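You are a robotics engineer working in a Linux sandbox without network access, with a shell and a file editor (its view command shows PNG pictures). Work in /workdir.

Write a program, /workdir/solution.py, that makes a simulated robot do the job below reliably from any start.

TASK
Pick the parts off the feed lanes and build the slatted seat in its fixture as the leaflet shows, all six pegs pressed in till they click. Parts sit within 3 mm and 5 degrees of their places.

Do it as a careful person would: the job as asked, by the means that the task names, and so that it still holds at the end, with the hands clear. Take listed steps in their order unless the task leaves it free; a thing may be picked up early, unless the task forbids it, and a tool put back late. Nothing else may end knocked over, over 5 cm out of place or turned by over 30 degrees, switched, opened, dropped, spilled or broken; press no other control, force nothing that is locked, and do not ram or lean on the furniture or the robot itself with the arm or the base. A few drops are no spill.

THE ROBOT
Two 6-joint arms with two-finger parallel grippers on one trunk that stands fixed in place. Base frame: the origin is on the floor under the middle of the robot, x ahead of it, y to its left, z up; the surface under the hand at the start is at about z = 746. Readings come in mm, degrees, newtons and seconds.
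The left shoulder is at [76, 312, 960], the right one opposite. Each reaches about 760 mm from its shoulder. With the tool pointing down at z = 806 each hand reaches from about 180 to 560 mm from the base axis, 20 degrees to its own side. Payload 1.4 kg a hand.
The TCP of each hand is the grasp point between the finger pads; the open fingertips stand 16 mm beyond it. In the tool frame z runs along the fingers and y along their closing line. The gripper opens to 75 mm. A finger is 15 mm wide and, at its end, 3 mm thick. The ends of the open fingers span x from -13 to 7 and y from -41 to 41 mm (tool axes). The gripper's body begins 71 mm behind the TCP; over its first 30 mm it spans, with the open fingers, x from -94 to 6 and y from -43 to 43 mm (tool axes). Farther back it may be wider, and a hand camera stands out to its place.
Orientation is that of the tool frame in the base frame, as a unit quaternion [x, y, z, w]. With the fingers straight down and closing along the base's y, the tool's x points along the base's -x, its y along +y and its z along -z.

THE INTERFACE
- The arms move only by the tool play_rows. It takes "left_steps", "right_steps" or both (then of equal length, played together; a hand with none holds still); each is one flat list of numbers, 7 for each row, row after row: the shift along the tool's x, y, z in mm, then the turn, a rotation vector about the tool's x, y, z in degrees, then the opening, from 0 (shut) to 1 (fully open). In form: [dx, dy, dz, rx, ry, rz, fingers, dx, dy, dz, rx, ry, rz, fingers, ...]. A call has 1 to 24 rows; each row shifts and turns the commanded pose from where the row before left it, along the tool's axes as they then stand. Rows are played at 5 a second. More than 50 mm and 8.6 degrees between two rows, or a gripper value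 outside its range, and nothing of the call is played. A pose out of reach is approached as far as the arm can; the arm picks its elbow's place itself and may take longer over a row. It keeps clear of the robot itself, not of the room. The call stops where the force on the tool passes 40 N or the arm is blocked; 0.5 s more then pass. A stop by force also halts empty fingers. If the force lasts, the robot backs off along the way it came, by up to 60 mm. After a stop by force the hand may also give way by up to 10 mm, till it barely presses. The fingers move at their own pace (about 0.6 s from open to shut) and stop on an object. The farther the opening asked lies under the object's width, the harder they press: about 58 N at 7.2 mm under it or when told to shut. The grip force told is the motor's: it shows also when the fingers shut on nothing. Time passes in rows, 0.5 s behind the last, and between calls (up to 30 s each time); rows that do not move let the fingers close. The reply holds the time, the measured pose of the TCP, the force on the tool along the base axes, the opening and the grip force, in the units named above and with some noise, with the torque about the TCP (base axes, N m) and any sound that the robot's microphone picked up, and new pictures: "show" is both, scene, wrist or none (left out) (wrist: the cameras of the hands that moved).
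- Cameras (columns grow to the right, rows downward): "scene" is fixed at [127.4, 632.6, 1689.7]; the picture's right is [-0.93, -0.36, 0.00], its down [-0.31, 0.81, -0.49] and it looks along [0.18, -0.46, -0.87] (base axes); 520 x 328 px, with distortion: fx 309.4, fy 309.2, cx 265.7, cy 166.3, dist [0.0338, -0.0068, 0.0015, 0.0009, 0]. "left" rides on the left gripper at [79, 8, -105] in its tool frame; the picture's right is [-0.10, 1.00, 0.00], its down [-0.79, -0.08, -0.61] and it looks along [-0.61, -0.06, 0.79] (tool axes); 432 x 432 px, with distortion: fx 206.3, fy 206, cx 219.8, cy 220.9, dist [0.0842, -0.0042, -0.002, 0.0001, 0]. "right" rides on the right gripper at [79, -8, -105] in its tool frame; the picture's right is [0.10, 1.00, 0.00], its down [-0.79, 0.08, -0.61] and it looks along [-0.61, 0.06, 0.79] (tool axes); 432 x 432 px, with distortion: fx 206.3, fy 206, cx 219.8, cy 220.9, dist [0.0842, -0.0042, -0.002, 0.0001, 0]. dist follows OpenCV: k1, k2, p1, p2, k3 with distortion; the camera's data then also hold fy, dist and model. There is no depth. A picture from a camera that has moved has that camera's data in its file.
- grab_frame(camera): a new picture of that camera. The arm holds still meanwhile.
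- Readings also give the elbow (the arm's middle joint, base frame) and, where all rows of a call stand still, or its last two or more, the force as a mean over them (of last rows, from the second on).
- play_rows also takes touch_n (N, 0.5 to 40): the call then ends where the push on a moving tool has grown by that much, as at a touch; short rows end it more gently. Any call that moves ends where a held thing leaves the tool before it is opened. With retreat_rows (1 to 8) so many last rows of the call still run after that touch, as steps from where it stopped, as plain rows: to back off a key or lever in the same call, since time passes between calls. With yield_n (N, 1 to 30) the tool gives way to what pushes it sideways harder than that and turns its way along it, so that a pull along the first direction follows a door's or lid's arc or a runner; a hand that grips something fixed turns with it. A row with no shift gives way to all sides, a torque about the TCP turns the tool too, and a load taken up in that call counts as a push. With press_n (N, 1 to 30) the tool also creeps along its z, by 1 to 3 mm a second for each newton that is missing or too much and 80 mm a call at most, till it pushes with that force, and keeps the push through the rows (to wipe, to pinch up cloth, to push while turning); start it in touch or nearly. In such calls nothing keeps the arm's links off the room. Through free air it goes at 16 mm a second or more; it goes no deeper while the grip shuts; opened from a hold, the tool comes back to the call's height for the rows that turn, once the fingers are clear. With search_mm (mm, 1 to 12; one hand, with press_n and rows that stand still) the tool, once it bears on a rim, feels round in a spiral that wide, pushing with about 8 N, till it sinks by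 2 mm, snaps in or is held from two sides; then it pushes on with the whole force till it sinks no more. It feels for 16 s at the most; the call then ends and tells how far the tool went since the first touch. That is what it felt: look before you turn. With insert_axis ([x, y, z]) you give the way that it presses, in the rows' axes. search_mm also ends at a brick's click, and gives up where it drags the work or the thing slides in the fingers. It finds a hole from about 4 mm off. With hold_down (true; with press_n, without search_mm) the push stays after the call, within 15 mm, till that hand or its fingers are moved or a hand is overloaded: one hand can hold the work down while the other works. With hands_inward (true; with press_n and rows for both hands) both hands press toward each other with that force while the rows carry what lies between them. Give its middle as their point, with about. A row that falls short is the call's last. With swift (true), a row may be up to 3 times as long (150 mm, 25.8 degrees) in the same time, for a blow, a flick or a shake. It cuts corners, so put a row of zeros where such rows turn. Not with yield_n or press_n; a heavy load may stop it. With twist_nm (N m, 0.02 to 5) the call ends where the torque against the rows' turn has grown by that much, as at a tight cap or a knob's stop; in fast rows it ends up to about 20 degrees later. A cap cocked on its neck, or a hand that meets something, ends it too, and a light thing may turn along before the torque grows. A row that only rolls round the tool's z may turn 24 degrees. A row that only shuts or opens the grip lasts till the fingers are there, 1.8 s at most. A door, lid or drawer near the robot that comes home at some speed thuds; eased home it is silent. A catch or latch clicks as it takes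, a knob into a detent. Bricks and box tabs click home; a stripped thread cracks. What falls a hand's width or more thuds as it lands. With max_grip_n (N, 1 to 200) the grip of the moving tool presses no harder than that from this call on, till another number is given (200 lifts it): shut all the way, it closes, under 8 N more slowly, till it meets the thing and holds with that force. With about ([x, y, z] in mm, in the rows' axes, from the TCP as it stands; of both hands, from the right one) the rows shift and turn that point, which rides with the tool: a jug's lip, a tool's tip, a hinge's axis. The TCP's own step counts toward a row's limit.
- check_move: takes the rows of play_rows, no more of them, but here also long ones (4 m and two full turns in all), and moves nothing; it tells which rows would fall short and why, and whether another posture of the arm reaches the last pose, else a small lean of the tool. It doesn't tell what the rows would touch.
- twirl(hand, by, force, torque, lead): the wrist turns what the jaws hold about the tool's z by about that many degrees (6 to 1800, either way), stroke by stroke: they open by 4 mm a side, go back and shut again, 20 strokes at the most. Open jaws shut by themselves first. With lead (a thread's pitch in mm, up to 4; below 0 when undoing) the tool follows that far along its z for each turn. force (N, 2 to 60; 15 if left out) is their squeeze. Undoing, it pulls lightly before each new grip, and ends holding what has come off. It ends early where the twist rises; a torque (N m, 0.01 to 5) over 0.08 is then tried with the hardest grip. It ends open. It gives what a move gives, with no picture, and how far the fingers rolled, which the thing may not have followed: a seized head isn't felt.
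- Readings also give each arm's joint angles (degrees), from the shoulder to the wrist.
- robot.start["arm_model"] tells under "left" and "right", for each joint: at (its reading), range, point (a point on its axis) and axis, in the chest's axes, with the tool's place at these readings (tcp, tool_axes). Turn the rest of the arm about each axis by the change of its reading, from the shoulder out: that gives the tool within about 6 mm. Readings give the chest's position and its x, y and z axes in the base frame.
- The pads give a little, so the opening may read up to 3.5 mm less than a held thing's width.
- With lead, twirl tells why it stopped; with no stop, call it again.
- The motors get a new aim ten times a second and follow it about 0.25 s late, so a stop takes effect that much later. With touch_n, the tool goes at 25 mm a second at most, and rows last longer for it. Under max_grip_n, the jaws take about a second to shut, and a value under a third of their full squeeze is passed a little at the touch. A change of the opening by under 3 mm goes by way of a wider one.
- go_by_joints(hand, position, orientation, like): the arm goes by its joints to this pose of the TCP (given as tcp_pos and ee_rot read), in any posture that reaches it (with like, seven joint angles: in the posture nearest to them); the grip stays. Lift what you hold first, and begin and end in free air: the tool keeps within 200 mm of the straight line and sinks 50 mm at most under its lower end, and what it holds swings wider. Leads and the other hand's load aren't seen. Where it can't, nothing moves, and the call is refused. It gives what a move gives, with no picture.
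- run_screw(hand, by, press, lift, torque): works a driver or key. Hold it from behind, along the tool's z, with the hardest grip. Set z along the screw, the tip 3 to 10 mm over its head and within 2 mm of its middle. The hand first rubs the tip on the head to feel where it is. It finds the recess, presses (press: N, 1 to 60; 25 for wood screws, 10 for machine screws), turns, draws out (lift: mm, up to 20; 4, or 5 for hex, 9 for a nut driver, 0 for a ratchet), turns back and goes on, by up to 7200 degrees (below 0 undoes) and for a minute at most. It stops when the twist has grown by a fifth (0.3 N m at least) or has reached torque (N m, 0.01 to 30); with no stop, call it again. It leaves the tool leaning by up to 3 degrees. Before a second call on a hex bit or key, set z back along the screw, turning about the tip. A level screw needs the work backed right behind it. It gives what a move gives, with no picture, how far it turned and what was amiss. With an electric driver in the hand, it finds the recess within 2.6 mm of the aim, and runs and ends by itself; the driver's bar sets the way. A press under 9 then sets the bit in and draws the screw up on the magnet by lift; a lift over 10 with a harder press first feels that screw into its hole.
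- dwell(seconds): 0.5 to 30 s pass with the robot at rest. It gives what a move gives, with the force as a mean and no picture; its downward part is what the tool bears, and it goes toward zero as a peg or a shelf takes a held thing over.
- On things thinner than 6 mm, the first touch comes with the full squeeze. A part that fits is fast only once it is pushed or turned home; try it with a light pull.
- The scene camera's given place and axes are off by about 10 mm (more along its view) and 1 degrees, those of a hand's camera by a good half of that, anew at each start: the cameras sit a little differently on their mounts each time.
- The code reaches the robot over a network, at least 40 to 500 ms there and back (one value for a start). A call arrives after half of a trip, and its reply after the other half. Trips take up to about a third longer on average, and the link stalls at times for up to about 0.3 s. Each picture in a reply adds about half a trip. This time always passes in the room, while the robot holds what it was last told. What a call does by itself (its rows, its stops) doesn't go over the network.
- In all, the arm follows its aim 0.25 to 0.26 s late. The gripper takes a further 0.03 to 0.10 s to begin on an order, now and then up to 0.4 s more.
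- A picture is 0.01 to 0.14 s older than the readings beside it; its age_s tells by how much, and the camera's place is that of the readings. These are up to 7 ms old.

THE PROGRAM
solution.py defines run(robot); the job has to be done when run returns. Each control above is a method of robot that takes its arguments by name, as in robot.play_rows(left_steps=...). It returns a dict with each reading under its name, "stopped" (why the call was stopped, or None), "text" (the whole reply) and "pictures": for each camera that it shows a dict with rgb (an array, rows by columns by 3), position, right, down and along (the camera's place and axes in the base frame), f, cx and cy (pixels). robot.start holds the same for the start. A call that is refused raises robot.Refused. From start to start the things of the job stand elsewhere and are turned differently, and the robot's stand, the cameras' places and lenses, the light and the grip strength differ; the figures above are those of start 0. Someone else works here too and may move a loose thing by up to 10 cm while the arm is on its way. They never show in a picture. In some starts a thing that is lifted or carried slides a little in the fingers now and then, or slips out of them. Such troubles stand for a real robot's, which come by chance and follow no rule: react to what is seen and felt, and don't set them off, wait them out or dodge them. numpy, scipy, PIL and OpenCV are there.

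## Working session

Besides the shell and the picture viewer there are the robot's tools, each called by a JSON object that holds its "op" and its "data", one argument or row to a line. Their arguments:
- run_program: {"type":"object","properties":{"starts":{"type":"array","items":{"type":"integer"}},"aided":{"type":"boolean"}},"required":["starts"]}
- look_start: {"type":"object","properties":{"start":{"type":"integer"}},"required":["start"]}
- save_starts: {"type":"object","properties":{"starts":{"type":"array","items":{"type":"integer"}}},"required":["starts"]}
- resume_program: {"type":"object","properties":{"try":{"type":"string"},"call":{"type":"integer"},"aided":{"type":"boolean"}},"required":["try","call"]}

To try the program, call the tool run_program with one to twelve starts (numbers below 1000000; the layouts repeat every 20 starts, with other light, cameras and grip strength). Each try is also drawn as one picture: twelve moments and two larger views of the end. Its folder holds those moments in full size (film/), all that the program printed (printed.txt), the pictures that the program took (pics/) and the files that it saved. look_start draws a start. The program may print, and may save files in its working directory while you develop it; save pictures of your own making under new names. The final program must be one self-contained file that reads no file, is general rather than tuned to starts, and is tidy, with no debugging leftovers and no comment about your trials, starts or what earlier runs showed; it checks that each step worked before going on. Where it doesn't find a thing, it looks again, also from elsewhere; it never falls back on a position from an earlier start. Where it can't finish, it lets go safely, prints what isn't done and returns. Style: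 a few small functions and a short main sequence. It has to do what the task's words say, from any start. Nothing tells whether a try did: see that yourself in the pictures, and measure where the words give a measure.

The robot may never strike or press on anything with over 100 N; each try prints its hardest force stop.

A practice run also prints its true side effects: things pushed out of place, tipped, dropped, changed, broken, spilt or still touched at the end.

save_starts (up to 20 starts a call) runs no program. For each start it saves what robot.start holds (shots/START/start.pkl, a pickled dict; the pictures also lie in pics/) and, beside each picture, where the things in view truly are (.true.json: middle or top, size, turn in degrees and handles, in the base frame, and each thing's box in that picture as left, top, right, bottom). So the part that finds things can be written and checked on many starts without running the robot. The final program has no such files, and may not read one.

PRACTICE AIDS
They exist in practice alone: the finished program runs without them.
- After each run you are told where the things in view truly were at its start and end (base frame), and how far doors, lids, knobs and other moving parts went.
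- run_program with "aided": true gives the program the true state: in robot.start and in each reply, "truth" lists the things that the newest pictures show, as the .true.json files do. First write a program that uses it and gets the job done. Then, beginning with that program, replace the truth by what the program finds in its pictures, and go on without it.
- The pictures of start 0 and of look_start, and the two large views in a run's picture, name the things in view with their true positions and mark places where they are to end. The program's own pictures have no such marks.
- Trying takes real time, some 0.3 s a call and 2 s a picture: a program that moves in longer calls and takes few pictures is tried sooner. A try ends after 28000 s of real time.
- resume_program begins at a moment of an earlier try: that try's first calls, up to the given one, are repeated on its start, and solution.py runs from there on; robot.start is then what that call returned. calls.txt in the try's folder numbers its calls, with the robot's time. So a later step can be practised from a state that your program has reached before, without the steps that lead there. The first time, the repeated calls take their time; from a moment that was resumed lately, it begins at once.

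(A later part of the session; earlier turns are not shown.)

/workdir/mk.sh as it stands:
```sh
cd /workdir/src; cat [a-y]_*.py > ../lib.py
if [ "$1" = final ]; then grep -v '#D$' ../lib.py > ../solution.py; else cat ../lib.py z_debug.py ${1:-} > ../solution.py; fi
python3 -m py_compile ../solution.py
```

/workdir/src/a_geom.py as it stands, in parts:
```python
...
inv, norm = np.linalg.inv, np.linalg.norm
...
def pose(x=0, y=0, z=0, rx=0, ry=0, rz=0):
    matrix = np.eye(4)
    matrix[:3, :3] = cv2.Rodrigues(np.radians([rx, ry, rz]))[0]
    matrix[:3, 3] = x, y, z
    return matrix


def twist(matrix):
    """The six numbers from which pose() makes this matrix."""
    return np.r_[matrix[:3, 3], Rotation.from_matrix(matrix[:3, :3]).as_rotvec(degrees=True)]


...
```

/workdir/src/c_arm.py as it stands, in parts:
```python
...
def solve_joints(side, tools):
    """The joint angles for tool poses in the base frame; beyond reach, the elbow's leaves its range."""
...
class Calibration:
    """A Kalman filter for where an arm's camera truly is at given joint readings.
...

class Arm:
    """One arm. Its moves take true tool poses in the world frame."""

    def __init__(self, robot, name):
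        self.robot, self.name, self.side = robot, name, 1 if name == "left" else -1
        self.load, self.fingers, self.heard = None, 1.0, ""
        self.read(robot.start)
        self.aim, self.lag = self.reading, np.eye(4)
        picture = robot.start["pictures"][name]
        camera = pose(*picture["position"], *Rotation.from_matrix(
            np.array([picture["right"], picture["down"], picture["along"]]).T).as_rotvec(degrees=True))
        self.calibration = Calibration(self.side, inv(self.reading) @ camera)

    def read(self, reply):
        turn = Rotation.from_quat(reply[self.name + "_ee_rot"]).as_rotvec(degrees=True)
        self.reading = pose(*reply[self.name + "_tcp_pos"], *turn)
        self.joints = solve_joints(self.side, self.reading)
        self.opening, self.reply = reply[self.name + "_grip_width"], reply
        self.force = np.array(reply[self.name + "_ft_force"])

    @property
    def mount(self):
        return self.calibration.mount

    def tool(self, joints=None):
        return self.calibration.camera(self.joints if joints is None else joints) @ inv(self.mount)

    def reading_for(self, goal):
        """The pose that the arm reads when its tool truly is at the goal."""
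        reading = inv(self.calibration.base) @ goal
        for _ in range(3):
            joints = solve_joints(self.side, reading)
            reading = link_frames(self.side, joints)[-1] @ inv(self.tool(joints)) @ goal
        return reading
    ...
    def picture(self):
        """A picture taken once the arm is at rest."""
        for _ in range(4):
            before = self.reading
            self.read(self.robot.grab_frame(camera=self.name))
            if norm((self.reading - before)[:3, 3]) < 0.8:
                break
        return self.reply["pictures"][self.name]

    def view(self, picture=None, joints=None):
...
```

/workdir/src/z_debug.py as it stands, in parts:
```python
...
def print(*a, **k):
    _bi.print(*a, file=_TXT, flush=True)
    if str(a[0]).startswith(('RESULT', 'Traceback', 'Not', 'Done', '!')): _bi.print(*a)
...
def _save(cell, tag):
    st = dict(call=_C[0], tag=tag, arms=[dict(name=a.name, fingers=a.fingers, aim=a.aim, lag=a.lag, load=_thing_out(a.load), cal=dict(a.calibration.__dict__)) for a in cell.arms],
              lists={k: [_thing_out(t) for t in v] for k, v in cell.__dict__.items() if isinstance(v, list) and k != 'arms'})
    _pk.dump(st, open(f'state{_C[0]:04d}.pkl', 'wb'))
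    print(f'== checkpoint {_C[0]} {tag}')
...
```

{"op": "run_program", "data": {
  "starts": [8,13,15,17,18,19],
  "aided": true
}}

```text
start 8: the program ran to its end; ended at 7 s after 3 calls; force stops 0; side effects: none; picture: runs/013_start8/film.png
truly, at the start (base frame, mm): pale seat slat middle [330.0, 528.0, 791.0], turned 0.0 degrees; brown seat slat middle [330.0, 393.0, 791.0], turned 0.0 degrees; pale seat slat middle [330.0, -209.0, 791.0], turned 0.0 degrees; brown seat slat middle [330.0, -344.0, 791.0], turned 0.0 degrees; pale seat slat middle [330.0, 258.0, 791.0], turned 0.0 degrees; square side rail middle [330.0, 317.0, 789.0], turned 0.0 degrees; square side rail middle [330.0, -150.0, 789.0], turned 0.0 degrees; flat cross rail middle [330.0, 457.0, 788.0], turned 0.0 degrees; flat cross rail middle [330.0, -280.0, 788.0], turned 0.0 degrees; brown peg middle [523.0, 299.0, 762.0], turned -43.0 degrees; brown peg middle [545.0, -191.0, 762.0], turned -100.0 degrees; brown peg middle [579.0, -28.0, 762.0], turned -106.0 degrees; brown peg middle [481.0, 102.0, 756.0], turned 89.0 degrees; brown peg middle [581.0, -133.0, 762.0], turned 118.0 degrees; brown peg middle [536.0, -120.0, 762.0], turned 3.0 degrees
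truly, at the end (base frame, mm): pale seat slat middle [330.0, 528.0, 791.0], turned 0.0 degrees; brown seat slat middle [330.0, 393.0, 791.0], turned 0.0 degrees; pale seat slat middle [330.0, -209.0, 791.0], turned 0.0 degrees; brown seat slat middle [330.0, -344.0, 791.0], turned 0.0 degrees; pale seat slat middle [330.0, 258.0, 791.0], turned 0.0 degrees; square side rail middle [330.0, 317.0, 789.0], turned 0.0 degrees; square side rail middle [330.0, -150.0, 789.0], turned 0.0 degrees; flat cross rail middle [330.0, 457.0, 788.0], turned 0.0 degrees; flat cross rail middle [330.0, -280.0, 788.0], turned 0.0 degrees; brown peg middle [545.0, -191.0, 762.0], turned -100.0 degrees; brown peg middle [579.0, -28.0, 762.0], turned -106.0 degrees; brown peg middle [481.0, 102.0, 756.0], turned 89.0 degrees; brown peg middle [581.0, -133.0, 762.0], turned 118.0 degrees; brown peg middle [536.0, -120.0, 762.0], turned 3.0 degrees
Traceback (most recent call last):
  File "solution.py", line 1081, in run
    globals().get('_main', _run)(_Spy(robot))
    ~~~~~~~~~~~~~~~~~~~~~~~~~~~~^^^^^^^^^^^^^
  File "solution.py", line 1120, in _main
    calibrate(cell, arm)
    ~~~~~~~~~^^^^^^^^^^^
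  File "solution.py", line 759, in calibrate
    first, joints, shots = find_fixture(arm), arm.joints, []
                           ~~~~~~~~~~~~^^^^^
  File "solution.py", line 748, in find_fixture
    view = arm.view()
  File "solution.py", line 594, in view
    view = View(picture or self.picture(), *self.calibration.predict(self.joints if joints is None else joints))
                           ~~~~~~~~~~~~^^
  File "solution.py", line 588, in picture
    self.read(self.robot.grab_frame(camera=self.name))
    ~~~~~~~~~^^^^^^^^^^^^^^^^^^^^^^^^^^^^^^^^^^^^^^^^^
  File "solution.py", line 485, in read
    turn = Rotation.from_quat(reply[self.name + "_ee_rot"]).as_rotvec(degrees=True)
                              ~~~~~^^^^^^^^^^^^^^^^^^^^^^^
KeyError: 'right_ee_rot'

start 13: the program ran to its end; ended at 4 s after 3 calls; force stops 0; side effects: none; picture: runs/013_start13/film.png
truly, at the start (base frame, mm): pale seat slat middle [380.0, 528.0, 791.0], turned 0.0 degrees; brown seat slat middle [380.0, 393.0, 791.0], turned 0.0 degrees; pale seat slat middle [380.0, -209.0, 791.0], turned 0.0 degrees; brown seat slat middle [380.0, -344.0, 791.0], turned 0.0 degrees; pale seat slat middle [380.0, 258.0, 791.0], turned 0.0 degrees; square side rail middle [380.0, 317.0, 789.0], turned 0.0 degrees; square side rail middle [380.0, -150.0, 789.0], turned 0.0 degrees; flat cross rail middle [380.0, 457.0, 788.0], turned 0.0 degrees; flat cross rail middle [380.0, -280.0, 788.0], turned 0.0 degrees; brown peg middle [610.0, 283.0, 762.0], turned -140.0 degrees; brown peg middle [656.0, 361.0, 762.0], turned 64.0 degrees; brown peg middle [648.0, -94.0, 762.0], turned 101.0 degrees; brown peg middle [538.0, -78.0, 753.0], turned -127.0 degrees; brown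 peg middle [614.0, -177.0, 762.0], turned -75.0 degrees; brown peg middle [553.0, 3.0, 762.0], turned 98.0 degrees
truly, at the end (base frame, mm): pale seat slat middle [380.0, 528.0, 791.0], turned 0.0 degrees; brown seat slat middle [380.0, 393.0, 791.0], turned 0.0 degrees; pale seat slat middle [380.0, -209.0, 791.0], turned 0.0 degrees; brown seat slat middle [380.0, -344.0, 791.0], turned 0.0 degrees; pale seat slat middle [380.0, 258.0, 791.0], turned 0.0 degrees; square side rail middle [380.0, 317.0, 789.0], turned 0.0 degrees; square side rail middle [380.0, -150.0, 789.0], turned 0.0 degrees; flat cross rail middle [380.0, 457.0, 788.0], turned 0.0 degrees; flat cross rail middle [380.0, -280.0, 788.0], turned 0.0 degrees; brown peg middle [610.0, 283.0, 762.0], turned -140.0 degrees; brown peg middle [656.0, 361.0, 762.0], turned 64.0 degrees; brown peg middle [648.0, -94.0, 762.0], turned 101.0 degrees; brown peg middle [538.0, -78.0, 753.0], turned -127.0 degrees; brown peg middle [614.0, -177.0, 762.0], turned -75.0 degrees; brown peg middle [553.0, 3.0, 762.0], turned 98.0 degrees
Traceback (most recent call last):
  File "solution.py", line 1081, in run
    globals().get('_main', _run)(_Spy(robot))
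    ~~~~~~~~~~~~~~~~~~~~~~~~~~~~^^^^^^^^^^^^^
  File "solution.py", line 1120, in _main
    calibrate(cell, arm)
    ~~~~~~~~~^^^^^^^^^^^
  File "solution.py", line 759, in calibrate
    first, joints, shots = find_fixture(arm), arm.joints, []
                           ~~~~~~~~~~~~^^^^^
  File "solution.py", line 748, in find_fixture
    view = arm.view()
  File "solution.py", line 594, in view
    view = View(picture or self.picture(), *self.calibration.predict(self.joints if joints is None else joints))
                           ~~~~~~~~~~~~^^
  File "solution.py", line 588, in picture
    self.read(self.robot.grab_frame(camera=self.name))
    ~~~~~~~~~^^^^^^^^^^^^^^^^^^^^^^^^^^^^^^^^^^^^^^^^^
  File "solution.py", line 485, in read
    turn = Rotation.from_quat(reply[self.name + "_ee_rot"]).as_rotvec(degrees=True)
                              ~~~~~^^^^^^^^^^^^^^^^^^^^^^^
KeyError: 'right_ee_rot'

start 15: the program ran to its end; ended at 5 s after 3 calls; force stops 0; side effects: none; picture: runs/013_start15/film.png
truly, at the start (base frame, mm): pale seat slat middle [430.0, 528.0, 791.0], turned 0.0 degrees; brown seat slat middle [430.0, 393.0, 791.0], turned 0.0 degrees; pale seat slat middle [430.0, -209.0, 791.0], turned 0.0 degrees; brown seat slat middle [430.0, -344.0, 791.0], turned 0.0 degrees; pale seat slat middle [430.0, 258.0, 791.0], turned 0.0 degrees; square side rail middle [430.0, 317.0, 789.0], turned 0.0 degrees; square side rail middle [430.0, -150.0, 789.0], turned 0.0 degrees; flat cross rail middle [430.0, 457.0, 788.0], turned 0.0 degrees; flat cross rail middle [430.0, -280.0, 788.0], turned 0.0 degrees; brown peg middle [623.0, 6.0, 762.0], turned -147.0 degrees; brown peg middle [671.0, -134.0, 762.0], turned 98.0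 degrees; brown peg middle [623.0, 181.0, 762.0], turned -12.0 degrees; brown peg middle [661.0, -243.0, 762.0], turned -161.0 degrees; brown peg middle [683.0, 122.0, 762.0], turned 88.0 degrees
truly, at the end (base frame, mm): pale seat slat middle [430.0, 528.0, 791.0], turned 0.0 degrees; brown seat slat middle [430.0, 393.0, 791.0], turned 0.0 degrees; pale seat slat middle [430.0, -209.0, 791.0], turned 0.0 degrees; brown seat slat middle [430.0, -344.0, 791.0], turned 0.0 degrees; pale seat slat middle [430.0, 258.0, 791.0], turned 0.0 degrees; square side rail middle [430.0, 317.0, 789.0], turned 0.0 degrees; square side rail middle [430.0, -150.0, 789.0], turned 0.0 degrees; flat cross rail middle [430.0, 457.0, 788.0], turned 0.0 degrees; flat cross rail middle [430.0, -280.0, 788.0], turned 0.0 degrees; brown peg middle [623.0, 6.0, 762.0], turned -147.0 degrees; brown peg middle [671.0, -134.0, 762.0], turned 98.0 degrees; brown peg middle [623.0, 181.0, 762.0], turned -12.0 degrees; brown peg middle [661.0, -243.0, 762.0], turned -161.0 degrees; brown peg middle [683.0, 122.0, 762.0], turned 88.0 degrees
Traceback (most recent call last):
  File "solution.py", line 1081, in run
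    globals().get('_main', _run)(_Spy(robot))
    ~~~~~~~~~~~~~~~~~~~~~~~~~~~~^^^^^^^^^^^^^
  File "solution.py", line 1120, in _main
    calibrate(cell, arm)
    ~~~~~~~~~^^^^^^^^^^^
  File "solution.py", line 759, in calibrate
    first, joints, shots = find_fixture(arm), arm.joints, []
                           ~~~~~~~~~~~~^^^^^
  File "solution.py", line 748, in find_fixture
    view = arm.view()
  File "solution.py", line 594, in view
    view = View(picture or self.picture(), *self.calibration.predict(self.joints if joints is None else joints))
                           ~~~~~~~~~~~~^^
  File "solution.py", line 588, in picture
    self.read(self.robot.grab_frame(camera=self.name))
    ~~~~~~~~~^^^^^^^^^^^^^^^^^^^^^^^^^^^^^^^^^^^^^^^^^
  File "solution.py", line 485, in read
    turn = Rotation.from_quat(reply[self.name + "_ee_rot"]).as_rotvec(degrees=True)
                              ~~~~~^^^^^^^^^^^^^^^^^^^^^^^
KeyError: 'right_ee_rot'

start 17: the program ran to its end; ended at 8 s after 3 calls; force stops 0; side effects: none; picture: runs/013_start17/film.png
truly, at the start (base frame, mm): pale seat slat middle [330.0, 528.0, 791.0], turned 0.0 degrees; brown seat slat middle [330.0, 393.0, 791.0], turned 0.0 degrees; pale seat slat middle [330.0, -209.0, 791.0], turned 0.0 degrees; brown seat slat middle [330.0, -344.0, 791.0], turned 0.0 degrees; pale seat slat middle [330.0, 258.0, 791.0], turned 0.0 degrees; square side rail middle [330.0, 317.0, 789.0], turned 0.0 degrees; square side rail middle [330.0, -150.0, 789.0], turned 0.0 degrees; flat cross rail middle [330.0, 457.0, 788.0], turned 0.0 degrees; flat cross rail middle [330.0, -280.0, 788.0], turned 0.0 degrees; brown peg middle [597.0, 280.0, 762.0], turned 145.0 degrees; brown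 peg middle [573.0, 230.0, 762.0], turned 162.0 degrees; brown peg middle [542.0, 348.0, 762.0], turned -57.0 degrees; brown peg middle [556.0, -111.0, 762.0], turned 173.0 degrees; brown peg middle [545.0, -219.0, 762.0], turned -52.0 degrees; brown peg middle [573.0, -37.0, 766.0], turned 50.0 degrees; leaflet middle [724.0, 50.0, 873.0], turned -90.0 degrees
truly, at the end (base frame, mm): pale seat slat middle [330.0, 528.0, 791.0], turned 0.0 degrees; brown seat slat middle [330.0, 393.0, 791.0], turned 0.0 degrees; pale seat slat middle [330.0, -209.0, 791.0], turned 0.0 degrees; brown seat slat middle [330.0, -344.0, 791.0], turned 0.0 degrees; pale seat slat middle [330.0, 258.0, 791.0], turned 0.0 degrees; square side rail middle [330.0, 317.0, 789.0], turned 0.0 degrees; square side rail middle [330.0, -150.0, 789.0], turned 0.0 degrees; flat cross rail middle [330.0, 457.0, 788.0], turned 0.0 degrees; flat cross rail middle [330.0, -280.0, 788.0], turned 0.0 degrees; brown peg middle [597.0, 280.0, 762.0], turned 145.0 degrees; brown peg middle [573.0, 230.0, 762.0], turned 162.0 degrees; brown peg middle [542.0, 348.0, 762.0], turned -57.0 degrees; brown peg middle [556.0, -111.0, 762.0], turned 173.0 degrees; brown peg middle [545.0, -219.0, 762.0], turned -52.0 degrees; brown peg middle [573.0, -37.0, 766.0], turned 50.0 degrees
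Traceback (most recent call last):
  File "solution.py", line 1081, in run
    globals().get('_main', _run)(_Spy(robot))
    ~~~~~~~~~~~~~~~~~~~~~~~~~~~~^^^^^^^^^^^^^
  File "solution.py", line 1120, in _main
    calibrate(cell, arm)
    ~~~~~~~~~^^^^^^^^^^^
  File "solution.py", line 759, in calibrate
    first, joints, shots = find_fixture(arm), arm.joints, []
                           ~~~~~~~~~~~~^^^^^
  File "solution.py", line 748, in find_fixture
    view = arm.view()
  File "solution.py", line 594, in view
    view = View(picture or self.picture(), *self.calibration.predict(self.joints if joints is None else joints))
                           ~~~~~~~~~~~~^^
  File "solution.py", line 588, in picture
    self.read(self.robot.grab_frame(camera=self.name))
    ~~~~~~~~~^^^^^^^^^^^^^^^^^^^^^^^^^^^^^^^^^^^^^^^^^
  File "solution.py", line 485, in read
    turn = Rotation.from_quat(reply[self.name + "_ee_rot"]).as_rotvec(degrees=True)
                              ~~~~~^^^^^^^^^^^^^^^^^^^^^^^
KeyError: 'right_ee_rot'

start 18: the program ran to its end; ended at 6 s after 3 calls; force stops 0; side effects: none; picture: runs/013_start18/film.png
truly, at the start (base frame, mm): pale seat slat middle [330.0, 528.0, 791.0], turned 0.0 degrees; brown seat slat middle [330.0, 393.0, 791.0], turned 0.0 degrees; pale seat slat middle [330.0, -209.0, 791.0], turned 0.0 degrees; brown seat slat middle [330.0, -344.0, 791.0], turned 0.0 degrees; pale seat slat middle [330.0, 258.0, 791.0], turned 0.0 degrees; square side rail middle [330.0, 317.0, 789.0], turned 0.0 degrees; square side rail middle [330.0, -150.0, 789.0], turned 0.0 degrees; flat cross rail middle [330.0, 457.0, 788.0], turned 0.0 degrees; flat cross rail middle [330.0, -280.0, 788.0], turned 0.0 degrees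; brown peg middle [589.0, -103.0, 762.0], turned 124.0 degrees; brown peg middle [623.0, -238.0, 762.0], turned 168.0 degrees; brown peg middle [554.0, -255.0, 762.0], turned 47.0 degrees; brown peg middle [549.0, -172.0, 762.0], turned 11.0 degrees; leaflet middle [724.0, 50.0, 873.0], turned -90.0 degrees
truly, at the end (base frame, mm): pale seat slat middle [330.0, 528.0, 791.0], turned 0.0 degrees; brown seat slat middle [330.0, 393.0, 791.0], turned 0.0 degrees; pale seat slat middle [330.0, -209.0, 791.0], turned 0.0 degrees; brown seat slat middle [330.0, -344.0, 791.0], turned 0.0 degrees; pale seat slat middle [330.0, 258.0, 791.0], turned 0.0 degrees; square side rail middle [330.0, 317.0, 789.0], turned 0.0 degrees; square side rail middle [330.0, -150.0, 789.0], turned 0.0 degrees; flat cross rail middle [330.0, 457.0, 788.0], turned 0.0 degrees; flat cross rail middle [330.0, -280.0, 788.0], turned 0.0 degrees; brown peg middle [589.0, -103.0, 762.0], turned 124.0 degrees; brown peg middle [623.0, -238.0, 762.0], turned 168.0 degrees; brown peg middle [554.0, -255.0, 762.0], turned 47.0 degrees; brown peg middle [524.0, -102.0, 762.0], turned -43.0 degrees; brown peg middle [549.0, -172.0, 762.0], turned 11.0 degrees
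Traceback (most recent call last):
  File "solution.py", line 1081, in run
    globals().get('_main', _run)(_Spy(robot))
    ~~~~~~~~~~~~~~~~~~~~~~~~~~~~^^^^^^^^^^^^^
  File "solution.py", line 1120, in _main
    calibrate(cell, arm)
    ~~~~~~~~~^^^^^^^^^^^
  File "solution.py", line 759, in calibrate
    first, joints, shots = find_fixture(arm), arm.joints, []
                           ~~~~~~~~~~~~^^^^^
  File "solution.py", line 748, in find_fixture
    view = arm.view()
  File "solution.py", line 594, in view
    view = View(picture or self.picture(), *self.calibration.predict(self.joints if joints is None else joints))
                           ~~~~~~~~~~~~^^
  File "solution.py", line 588, in picture
    self.read(self.robot.grab_frame(camera=self.name))
    ~~~~~~~~~^^^^^^^^^^^^^^^^^^^^^^^^^^^^^^^^^^^^^^^^^
  File "solution.py", line 485, in read
    turn = Rotation.from_quat(reply[self.name + "_ee_rot"]).as_rotvec(degrees=True)
                              ~~~~~^^^^^^^^^^^^^^^^^^^^^^^
KeyError: 'right_ee_rot'

start 19: the program ran to its end; ended at 9 s after 3 calls; force stops 0; side effects: none; picture: runs/013_start19/film.png
truly, at the start (base frame, mm): pale seat slat middle [430.0, 528.0, 791.0], turned 0.0 degrees; brown seat slat middle [430.0, 393.0, 791.0], turned 0.0 degrees; pale seat slat middle [430.0, -209.0, 791.0], turned 0.0 degrees; brown seat slat middle [430.0, -344.0, 791.0], turned 0.0 degrees; pale seat slat middle [430.0, 258.0, 791.0], turned 0.0 degrees; square side rail middle [430.0, 317.0, 789.0], turned 0.0 degrees; square side rail middle [430.0, -150.0, 789.0], turned 0.0 degrees; flat cross rail middle [430.0, 457.0, 788.0], turned 0.0 degrees; flat cross rail middle [430.0, -280.0, 788.0], turned 0.0 degrees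; brown peg middle [591.0, 63.0, 762.0], turned -146.0 degrees; brown peg middle [624.0, 231.0, 762.0], turned 10.0 degrees; brown peg middle [591.0, 117.0, 762.0], turned -102.0 degrees; brown peg middle [589.0, 21.0, 762.0], turned 60.0 degrees; brown peg middle [692.0, -105.0, 762.0], turned -51.0 degrees; brown peg middle [658.0, -161.0, 762.0], turned 172.0 degrees
truly, at the end (base frame, mm): pale seat slat middle [430.0, 528.0, 791.0], turned 0.0 degrees; brown seat slat middle [430.0, 393.0, 791.0], turned 0.0 degrees; pale seat slat middle [430.0, -209.0, 791.0], turned 0.0 degrees; brown seat slat middle [430.0, -344.0, 791.0], turned 0.0 degrees; pale seat slat middle [430.0, 258.0, 791.0], turned 0.0 degrees; square side rail middle [430.0, 317.0, 789.0], turned 0.0 degrees; square side rail middle [430.0, -150.0, 789.0], turned 0.0 degrees; flat cross rail middle [430.0, 457.0, 788.0], turned 0.0 degrees; flat cross rail middle [430.0, -280.0, 788.0], turned 0.0 degrees; brown peg middle [591.0, 63.0, 762.0], turned -146.0 degrees; brown peg middle [624.0, 231.0, 762.0], turned 10.0 degrees; brown peg middle [591.0, 117.0, 762.0], turned -102.0 degrees; brown peg middle [589.0, 21.0, 762.0], turned 60.0 degrees; brown peg middle [692.0, -105.0, 762.0], turned -51.0 degrees; brown peg middle [658.0, -161.0, 762.0], turned 172.0 degrees
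Traceback (most recent call last):
  File "solution.py", line 1081, in run
    globals().get('_main', _run)(_Spy(robot))
    ~~~~~~~~~~~~~~~~~~~~~~~~~~~~^^^^^^^^^^^^^
  File "solution.py", line 1120, in _main
    calibrate(cell, arm)
    ~~~~~~~~~^^^^^^^^^^^
  File "solution.py", line 759, in calibrate
    first, joints, shots = find_fixture(arm), arm.joints, []
                           ~~~~~~~~~~~~^^^^^
  File "solution.py", line 748, in find_fixture
    view = arm.view()
  File "solution.py", line 594, in view
    view = View(picture or self.picture(), *self.calibration.predict(self.joints if joints is None else joints))
                           ~~~~~~~~~~~~^^
  File "solution.py", line 588, in picture
    self.read(self.robot.grab_frame(camera=self.name))
    ~~~~~~~~~^^^^^^^^^^^^^^^^^^^^^^^^^^^^^^^^^^^^^^^^^
  File "solution.py", line 485, in read
    turn = Rotation.from_quat(reply[self.name + "_ee_rot"]).as_rotvec(degrees=True)
                              ~~~~~^^^^^^^^^^^^^^^^^^^^^^^
KeyError: 'right_ee_rot'
```

```bash
cd /workdir; rm -rf runs/013_*; python3 - <<'EOF'
c=open('src/c_arm.py').read()
c=c.replace('''        picture = robot.start["pictures"][name]
        camera = pose(*picture["position"], *Rotation.from_matrix(
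            np.array([picture["right"], picture["down"], picture["along"]]).T).as_rotvec(degrees=True))
        self.calibration = Calibration(self.side, inv(self.reading) @ camera)
''','''        self.told_mount = inv(self.reading) @ told_camera(robot.start["pictures"][name])
        self.calibration = Calibration(self.side, self.told_mount)
''')
c=c.replace('''class Arm:''','''def told_camera(picture):
    axes = np.array([picture["right"], picture["down"], picture["along"]]).T
    return pose(*picture["position"], *Rotation.from_matrix(axes).as_rotvec(degrees=True))


class Arm:''')
c=c.replace('''            before = self.reading
            self.read(self.robot.grab_frame(camera=self.name))
            if norm((self.reading - before)[:3, 3]) < 0.8:
                break
        return self.reply["pictures"][self.name]
''','''            picture, before = self.robot.grab_frame(camera=self.name)["pictures"][self.name], self.reading
            self.reading = told_camera(picture) @ inv(self.told_mount)
            if norm((self.reading - before)[:3, 3]) < 1:
                break
            print("  moved", twist(inv(before) @ self.reading)) #D
        return picture
''')
c=c.replace('''        self.joints = solve_joints(self.side, self.reading)
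''','')
c=c.replace('''    @property
    def mount(self):''','''    @property
    def joints(self):
        return solve_joints(self.side, self.reading)

    @property
    def mount(self):''')
open('src/c_arm.py','w').write(c)
z=open('src/z_debug.py').read()
z=z.replace("fingers=a.fingers, aim","told_mount=a.told_mount, fingers=a.fingers, aim").replace("        self.read(robot.start)\n","        self.read(robot.start); self.told_mount = d['told_mount']\n")
open('src/z_debug.py','w').write(z)
EOF
sh mk.sh x_probe.txt
```

```text
(no output)
```

{"op": "run_program", "data": {
  "starts": [8],
  "aided": true
}}

```text
start 8: the program ran to its end; ended at 85 s after 44 calls; force stops 0; side effects: none; picture: runs/014_start8/film.png
truly, at the start (base frame, mm): pale seat slat middle [330.0, 528.0, 791.0], turned 0.0 degrees; brown seat slat middle [330.0, 393.0, 791.0], turned 0.0 degrees; pale seat slat middle [330.0, -209.0, 791.0], turned 0.0 degrees; brown seat slat middle [330.0, -344.0, 791.0], turned 0.0 degrees; pale seat slat middle [330.0, 258.0, 791.0], turned 0.0 degrees; square side rail middle [330.0, 317.0, 789.0], turned 0.0 degrees; square side rail middle [330.0, -150.0, 789.0], turned 0.0 degrees; flat cross rail middle [330.0, 457.0, 788.0], turned 0.0 degrees; flat cross rail middle [330.0, -280.0, 788.0], turned 0.0 degrees; brown peg middle [523.0, 299.0, 762.0], turned -43.0 degrees; brown peg middle [545.0, -191.0, 762.0], turned -100.0 degrees; brown peg middle [579.0, -28.0, 762.0], turned -106.0 degrees; brown peg middle [481.0, 102.0, 756.0], turned 89.0 degrees; brown peg middle [581.0, -133.0, 762.0], turned 118.0 degrees; brown peg middle [536.0, -120.0, 762.0], turned 3.0 degrees
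truly, at the end (base frame, mm): pale seat slat middle [330.0, 528.0, 791.0], turned 0.0 degrees; brown seat slat middle [330.0, 393.0, 791.0], turned 0.0 degrees; pale seat slat middle [330.0, -209.0, 791.0], turned 0.0 degrees; brown seat slat middle [330.0, -344.0, 791.0], turned 0.0 degrees; pale seat slat middle [330.0, 258.0, 791.0], turned 0.0 degrees; square side rail middle [330.0, 317.0, 789.0], turned 0.0 degrees; square side rail middle [330.0, -150.0, 789.0], turned 0.0 degrees; flat cross rail middle [330.0, 457.0, 788.0], turned 0.0 degrees; flat cross rail middle [330.0, -280.0, 788.0], turned 0.0 degrees; brown peg middle [523.0, 299.0, 762.0], turned -43.0 degrees; brown peg middle [545.0, -191.0, 762.0], turned -100.0 degrees; brown peg middle [579.0, -28.0, 762.0], turned -106.0 degrees; brown peg middle [481.0, 102.0, 756.0], turned 89.0 degrees; brown peg middle [581.0, -133.0, 762.0], turned 118.0 degrees; brown peg middle [536.0, -120.0, 762.0], turned 3.0 degrees; leaflet middle [722.0, 38.0, 873.0], turned -90.0 degrees
Traceback (most recent call last):
  File "solution.py", line 1088, in run
    globals().get('_main', _run)(_Spy(robot))
    ~~~~~~~~~~~~~~~~~~~~~~~~~~~~^^^^^^^^^^^^^
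  File "solution.py", line 1128, in _main
    take_stock(cell)
    ~~~~~~~~~~^^^^^^
  File "solution.py", line 878, in take_stock
    cell.loose += [leaflet] * (merit(leaflet) > 0.5)
                  ~~~~~~~~~~^~~~~~~~~~~~~~~~~~~~~~~~
TypeError: can't multiply sequence by non-int of type 'numpy.bool'
```

```bash
cd /workdir; cat runs/*_start8/trace.txt | tail -52 | cut -c1-200
```

```text
  look6 right t=51.5 c=17 innov [ 1.   0.9 -0.3 -0.1  0.2  0.1] fi0.71/42 pa0.96/39 si0.93/63 cr1.00/20 br1.00/17
  look7 left t=81.3 c=28 innov [ 1.3 -0.2 -0.8 -0.  -0.3  0. ] fi0.80/615 pa0.82/52 si0.99/81
  look8 left t=81.3 c=28 innov [ 0.2 -0.5 -2.  -0.   0.3 -0.1] fi0.95/474 si0.00/20
  look9 left t=81.3 c=28 innov [-0.4  1.9  1.6 -0.4 -0.2 -0.1] fi0.90/223 pa0.97/257 si0.96/248 pa1.00/110 cr0.99/92 br0.91/170
  look10 left t=81.3 c=28 innov [-0.2  0.9 -0.4 -0.1 -0.3 -0.1] fi0.83/300 pa0.96/170 si0.93/184 pa0.94/142 cr0.97/214 br0.93/229
  look11 left t=88.5 c=30 innov [-0.3  1.8  0.4 -0.6 -0.1 -0.1] fi0.90/97 pa0.97/31
  look12 left t=91.3 c=32 innov [-0.6  0.5 -0.  -0.1 -0.2 -0.1] fi0.77/73 pa0.99/64 si0.92/70 cr0.82/11 br0.91/46
== checkpoint 33 survey
RESULT ['pale slat', 'side rail', 'cross rail', 'brown slat', 'pale slat', 'side rail', 'pale slat', 'cross rail', 'brown slat']
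  moved [-0.72  0.75 -0.41  0.02  0.11  0.02]
  moved [-0.25  0.25 -0.99 -0.04 -0.08  0.18]
mount [  76.75   -9.07 -101.52  -30.4   -27.59   80.66] 1.0
  look1 right t=22.9 c=13 innov [-0.6 -0.1  0.5  0.1 -0.1 -0.1] fi0.81/563 st1.00/131
  look2 right t=22.9 c=13 innov [ 0.1 -1.5 -0.4 -0.1 -0.2 -0.1] fi0.73/416 st1.00/57
  look3 right t=22.9 c=13 innov [ 1.  -0.2 -1.3 -0.1  0.4 -0.1] fi0.66/766 st0.95/156
  look4 right t=22.9 c=13 innov [ 0.1  0.   0.4 -0.2 -0.1  0.1] fi0.93/303 st1.00/44
  moved [ 0.97 -0.36  0.21 -0.08  0.16  0.07]
  moved [-0.45  0.89 -0.32  0.03 -0.11 -0.17]
mount [  88.3    11.59 -113.38  -28.64  -31.14   91.97] 0.975
  look5 left t=47.7 c=26 innov [ 0.7 -0.2 -0.5 -0.1 -0.3  0. ] fi0.81/625 st0.99/105
  look6 left t=47.7 c=26 innov [ 1.5 -1.3 -1.1 -0.   0.1 -0.1] fi0.93/470 st1.00/72
  look7 left t=47.7 c=26 innov [ 0.1  2.1  1.7 -0.5 -0.2 -0.1] fi0.93/216 st0.90/95
  look8 left t=47.7 c=26 innov [ 0.6 -0.6  0.   0.1 -0.2  0. ] fi0.93/607 st0.98/87
  look9 right t=54.9 c=29 innov [ 0.1  0.3 -0.3 -0.1  0.1  0.2] fi0.65/650 st0.96/125
  look10 right t=58.4 c=31 innov [ 0.8  0.5  0.9 -0.2  0.3 -0.1] fi0.63/483 st1.00/112
part cross rail 0.88 [  -0.43 -330.9    38.06   45.56   -0.07   -0.07] 0.08 0.07
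part pale slat 0.86 [  -0.45 -259.22   41.06   45.37   -0.14   -0.03] 0.05 0.05
part side rail 0.82 [  -0.31 -201.16   41.03   46.5     0.31   -0.08] 0.07 0.07
part brown slat 0.76 [  -0.57 -394.61   40.35   46.08   -0.13   -0.16] 0.14 0.15
  look11 right t=62.8 c=33 innov [ 0.   1.1  0.3 -0.3 -0.   0.1] fi0.63/39 st0.95/109 cr1.00/21 pa0.97/41 si0.93/65 br0.95/25
  look12 right t=66.1 c=35 innov [-0.1 -0.   0.4 -0.1 -0.   0.1] fi0.91/74 st0.98/136 si0.74/30
  look13 left t=74.0 c=38 innov [ 1.   0.4  0.1 -0.   0.  -0.3] fi0.90/251 st0.91/95
  look14 left t=77.9 c=40 innov [-1.6  0.2  0.2 -0.2 -0.3 -0. ] fi0.88/275 st0.99/57
part side rail 0.87 [ -0.34 267.22  41.    45.61   0.27   0.03] 0.07 0.07
part cross rail 0.86 [ -0.69 407.42  37.79  45.78  -0.21   0.06] 0.07 0.07
part pale slat 0.85 [ -0.47 208.88  41.25  45.72   0.     0.06] 0.04 0.04
part brown slat 0.81 [ -0.38 343.67  40.45  46.17  -0.2    0.13] 0.15 0.15
part pale slat 0.78 [ -0.81 479.36  40.81  46.84  -0.13   0.02] 0.04 0.04
  look15 left t=81.8 c=42 innov [ 1.   1.3 -0.7 -0.5  0.1 -0.1] fi0.81/65 st0.94/122 si0.93/71 cr1.00/22 pa0.99/70 br0.96/47
  look16 left t=84.7 c=44 innov [ 0.5  0.4 -0.  -0.  -0.1  0.1] fi0.92/98 st0.99/143 pa0.95/28
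Traceback (most recent call last):
  File "solution.py", line 1088, in run
    globals().get('_main', _run)(_Spy(robot))
    ~~~~~~~~~~~~~~~~~~~~~~~~~~~~^^^^^^^^^^^^^
  File "solution.py", line 1128, in _main
    take_stock(cell)
    ~~~~~~~~~~^^^^^^
  File "solution.py", line 878, in take_stock
    cell.loose += [leaflet] * (merit(leaflet) > 0.5)
                  ~~~~~~~~~~^~~~~~~~~~~~~~~~~~~~~~~~
TypeError: can't multiply sequence by non-int of type 'numpy.bool'
```

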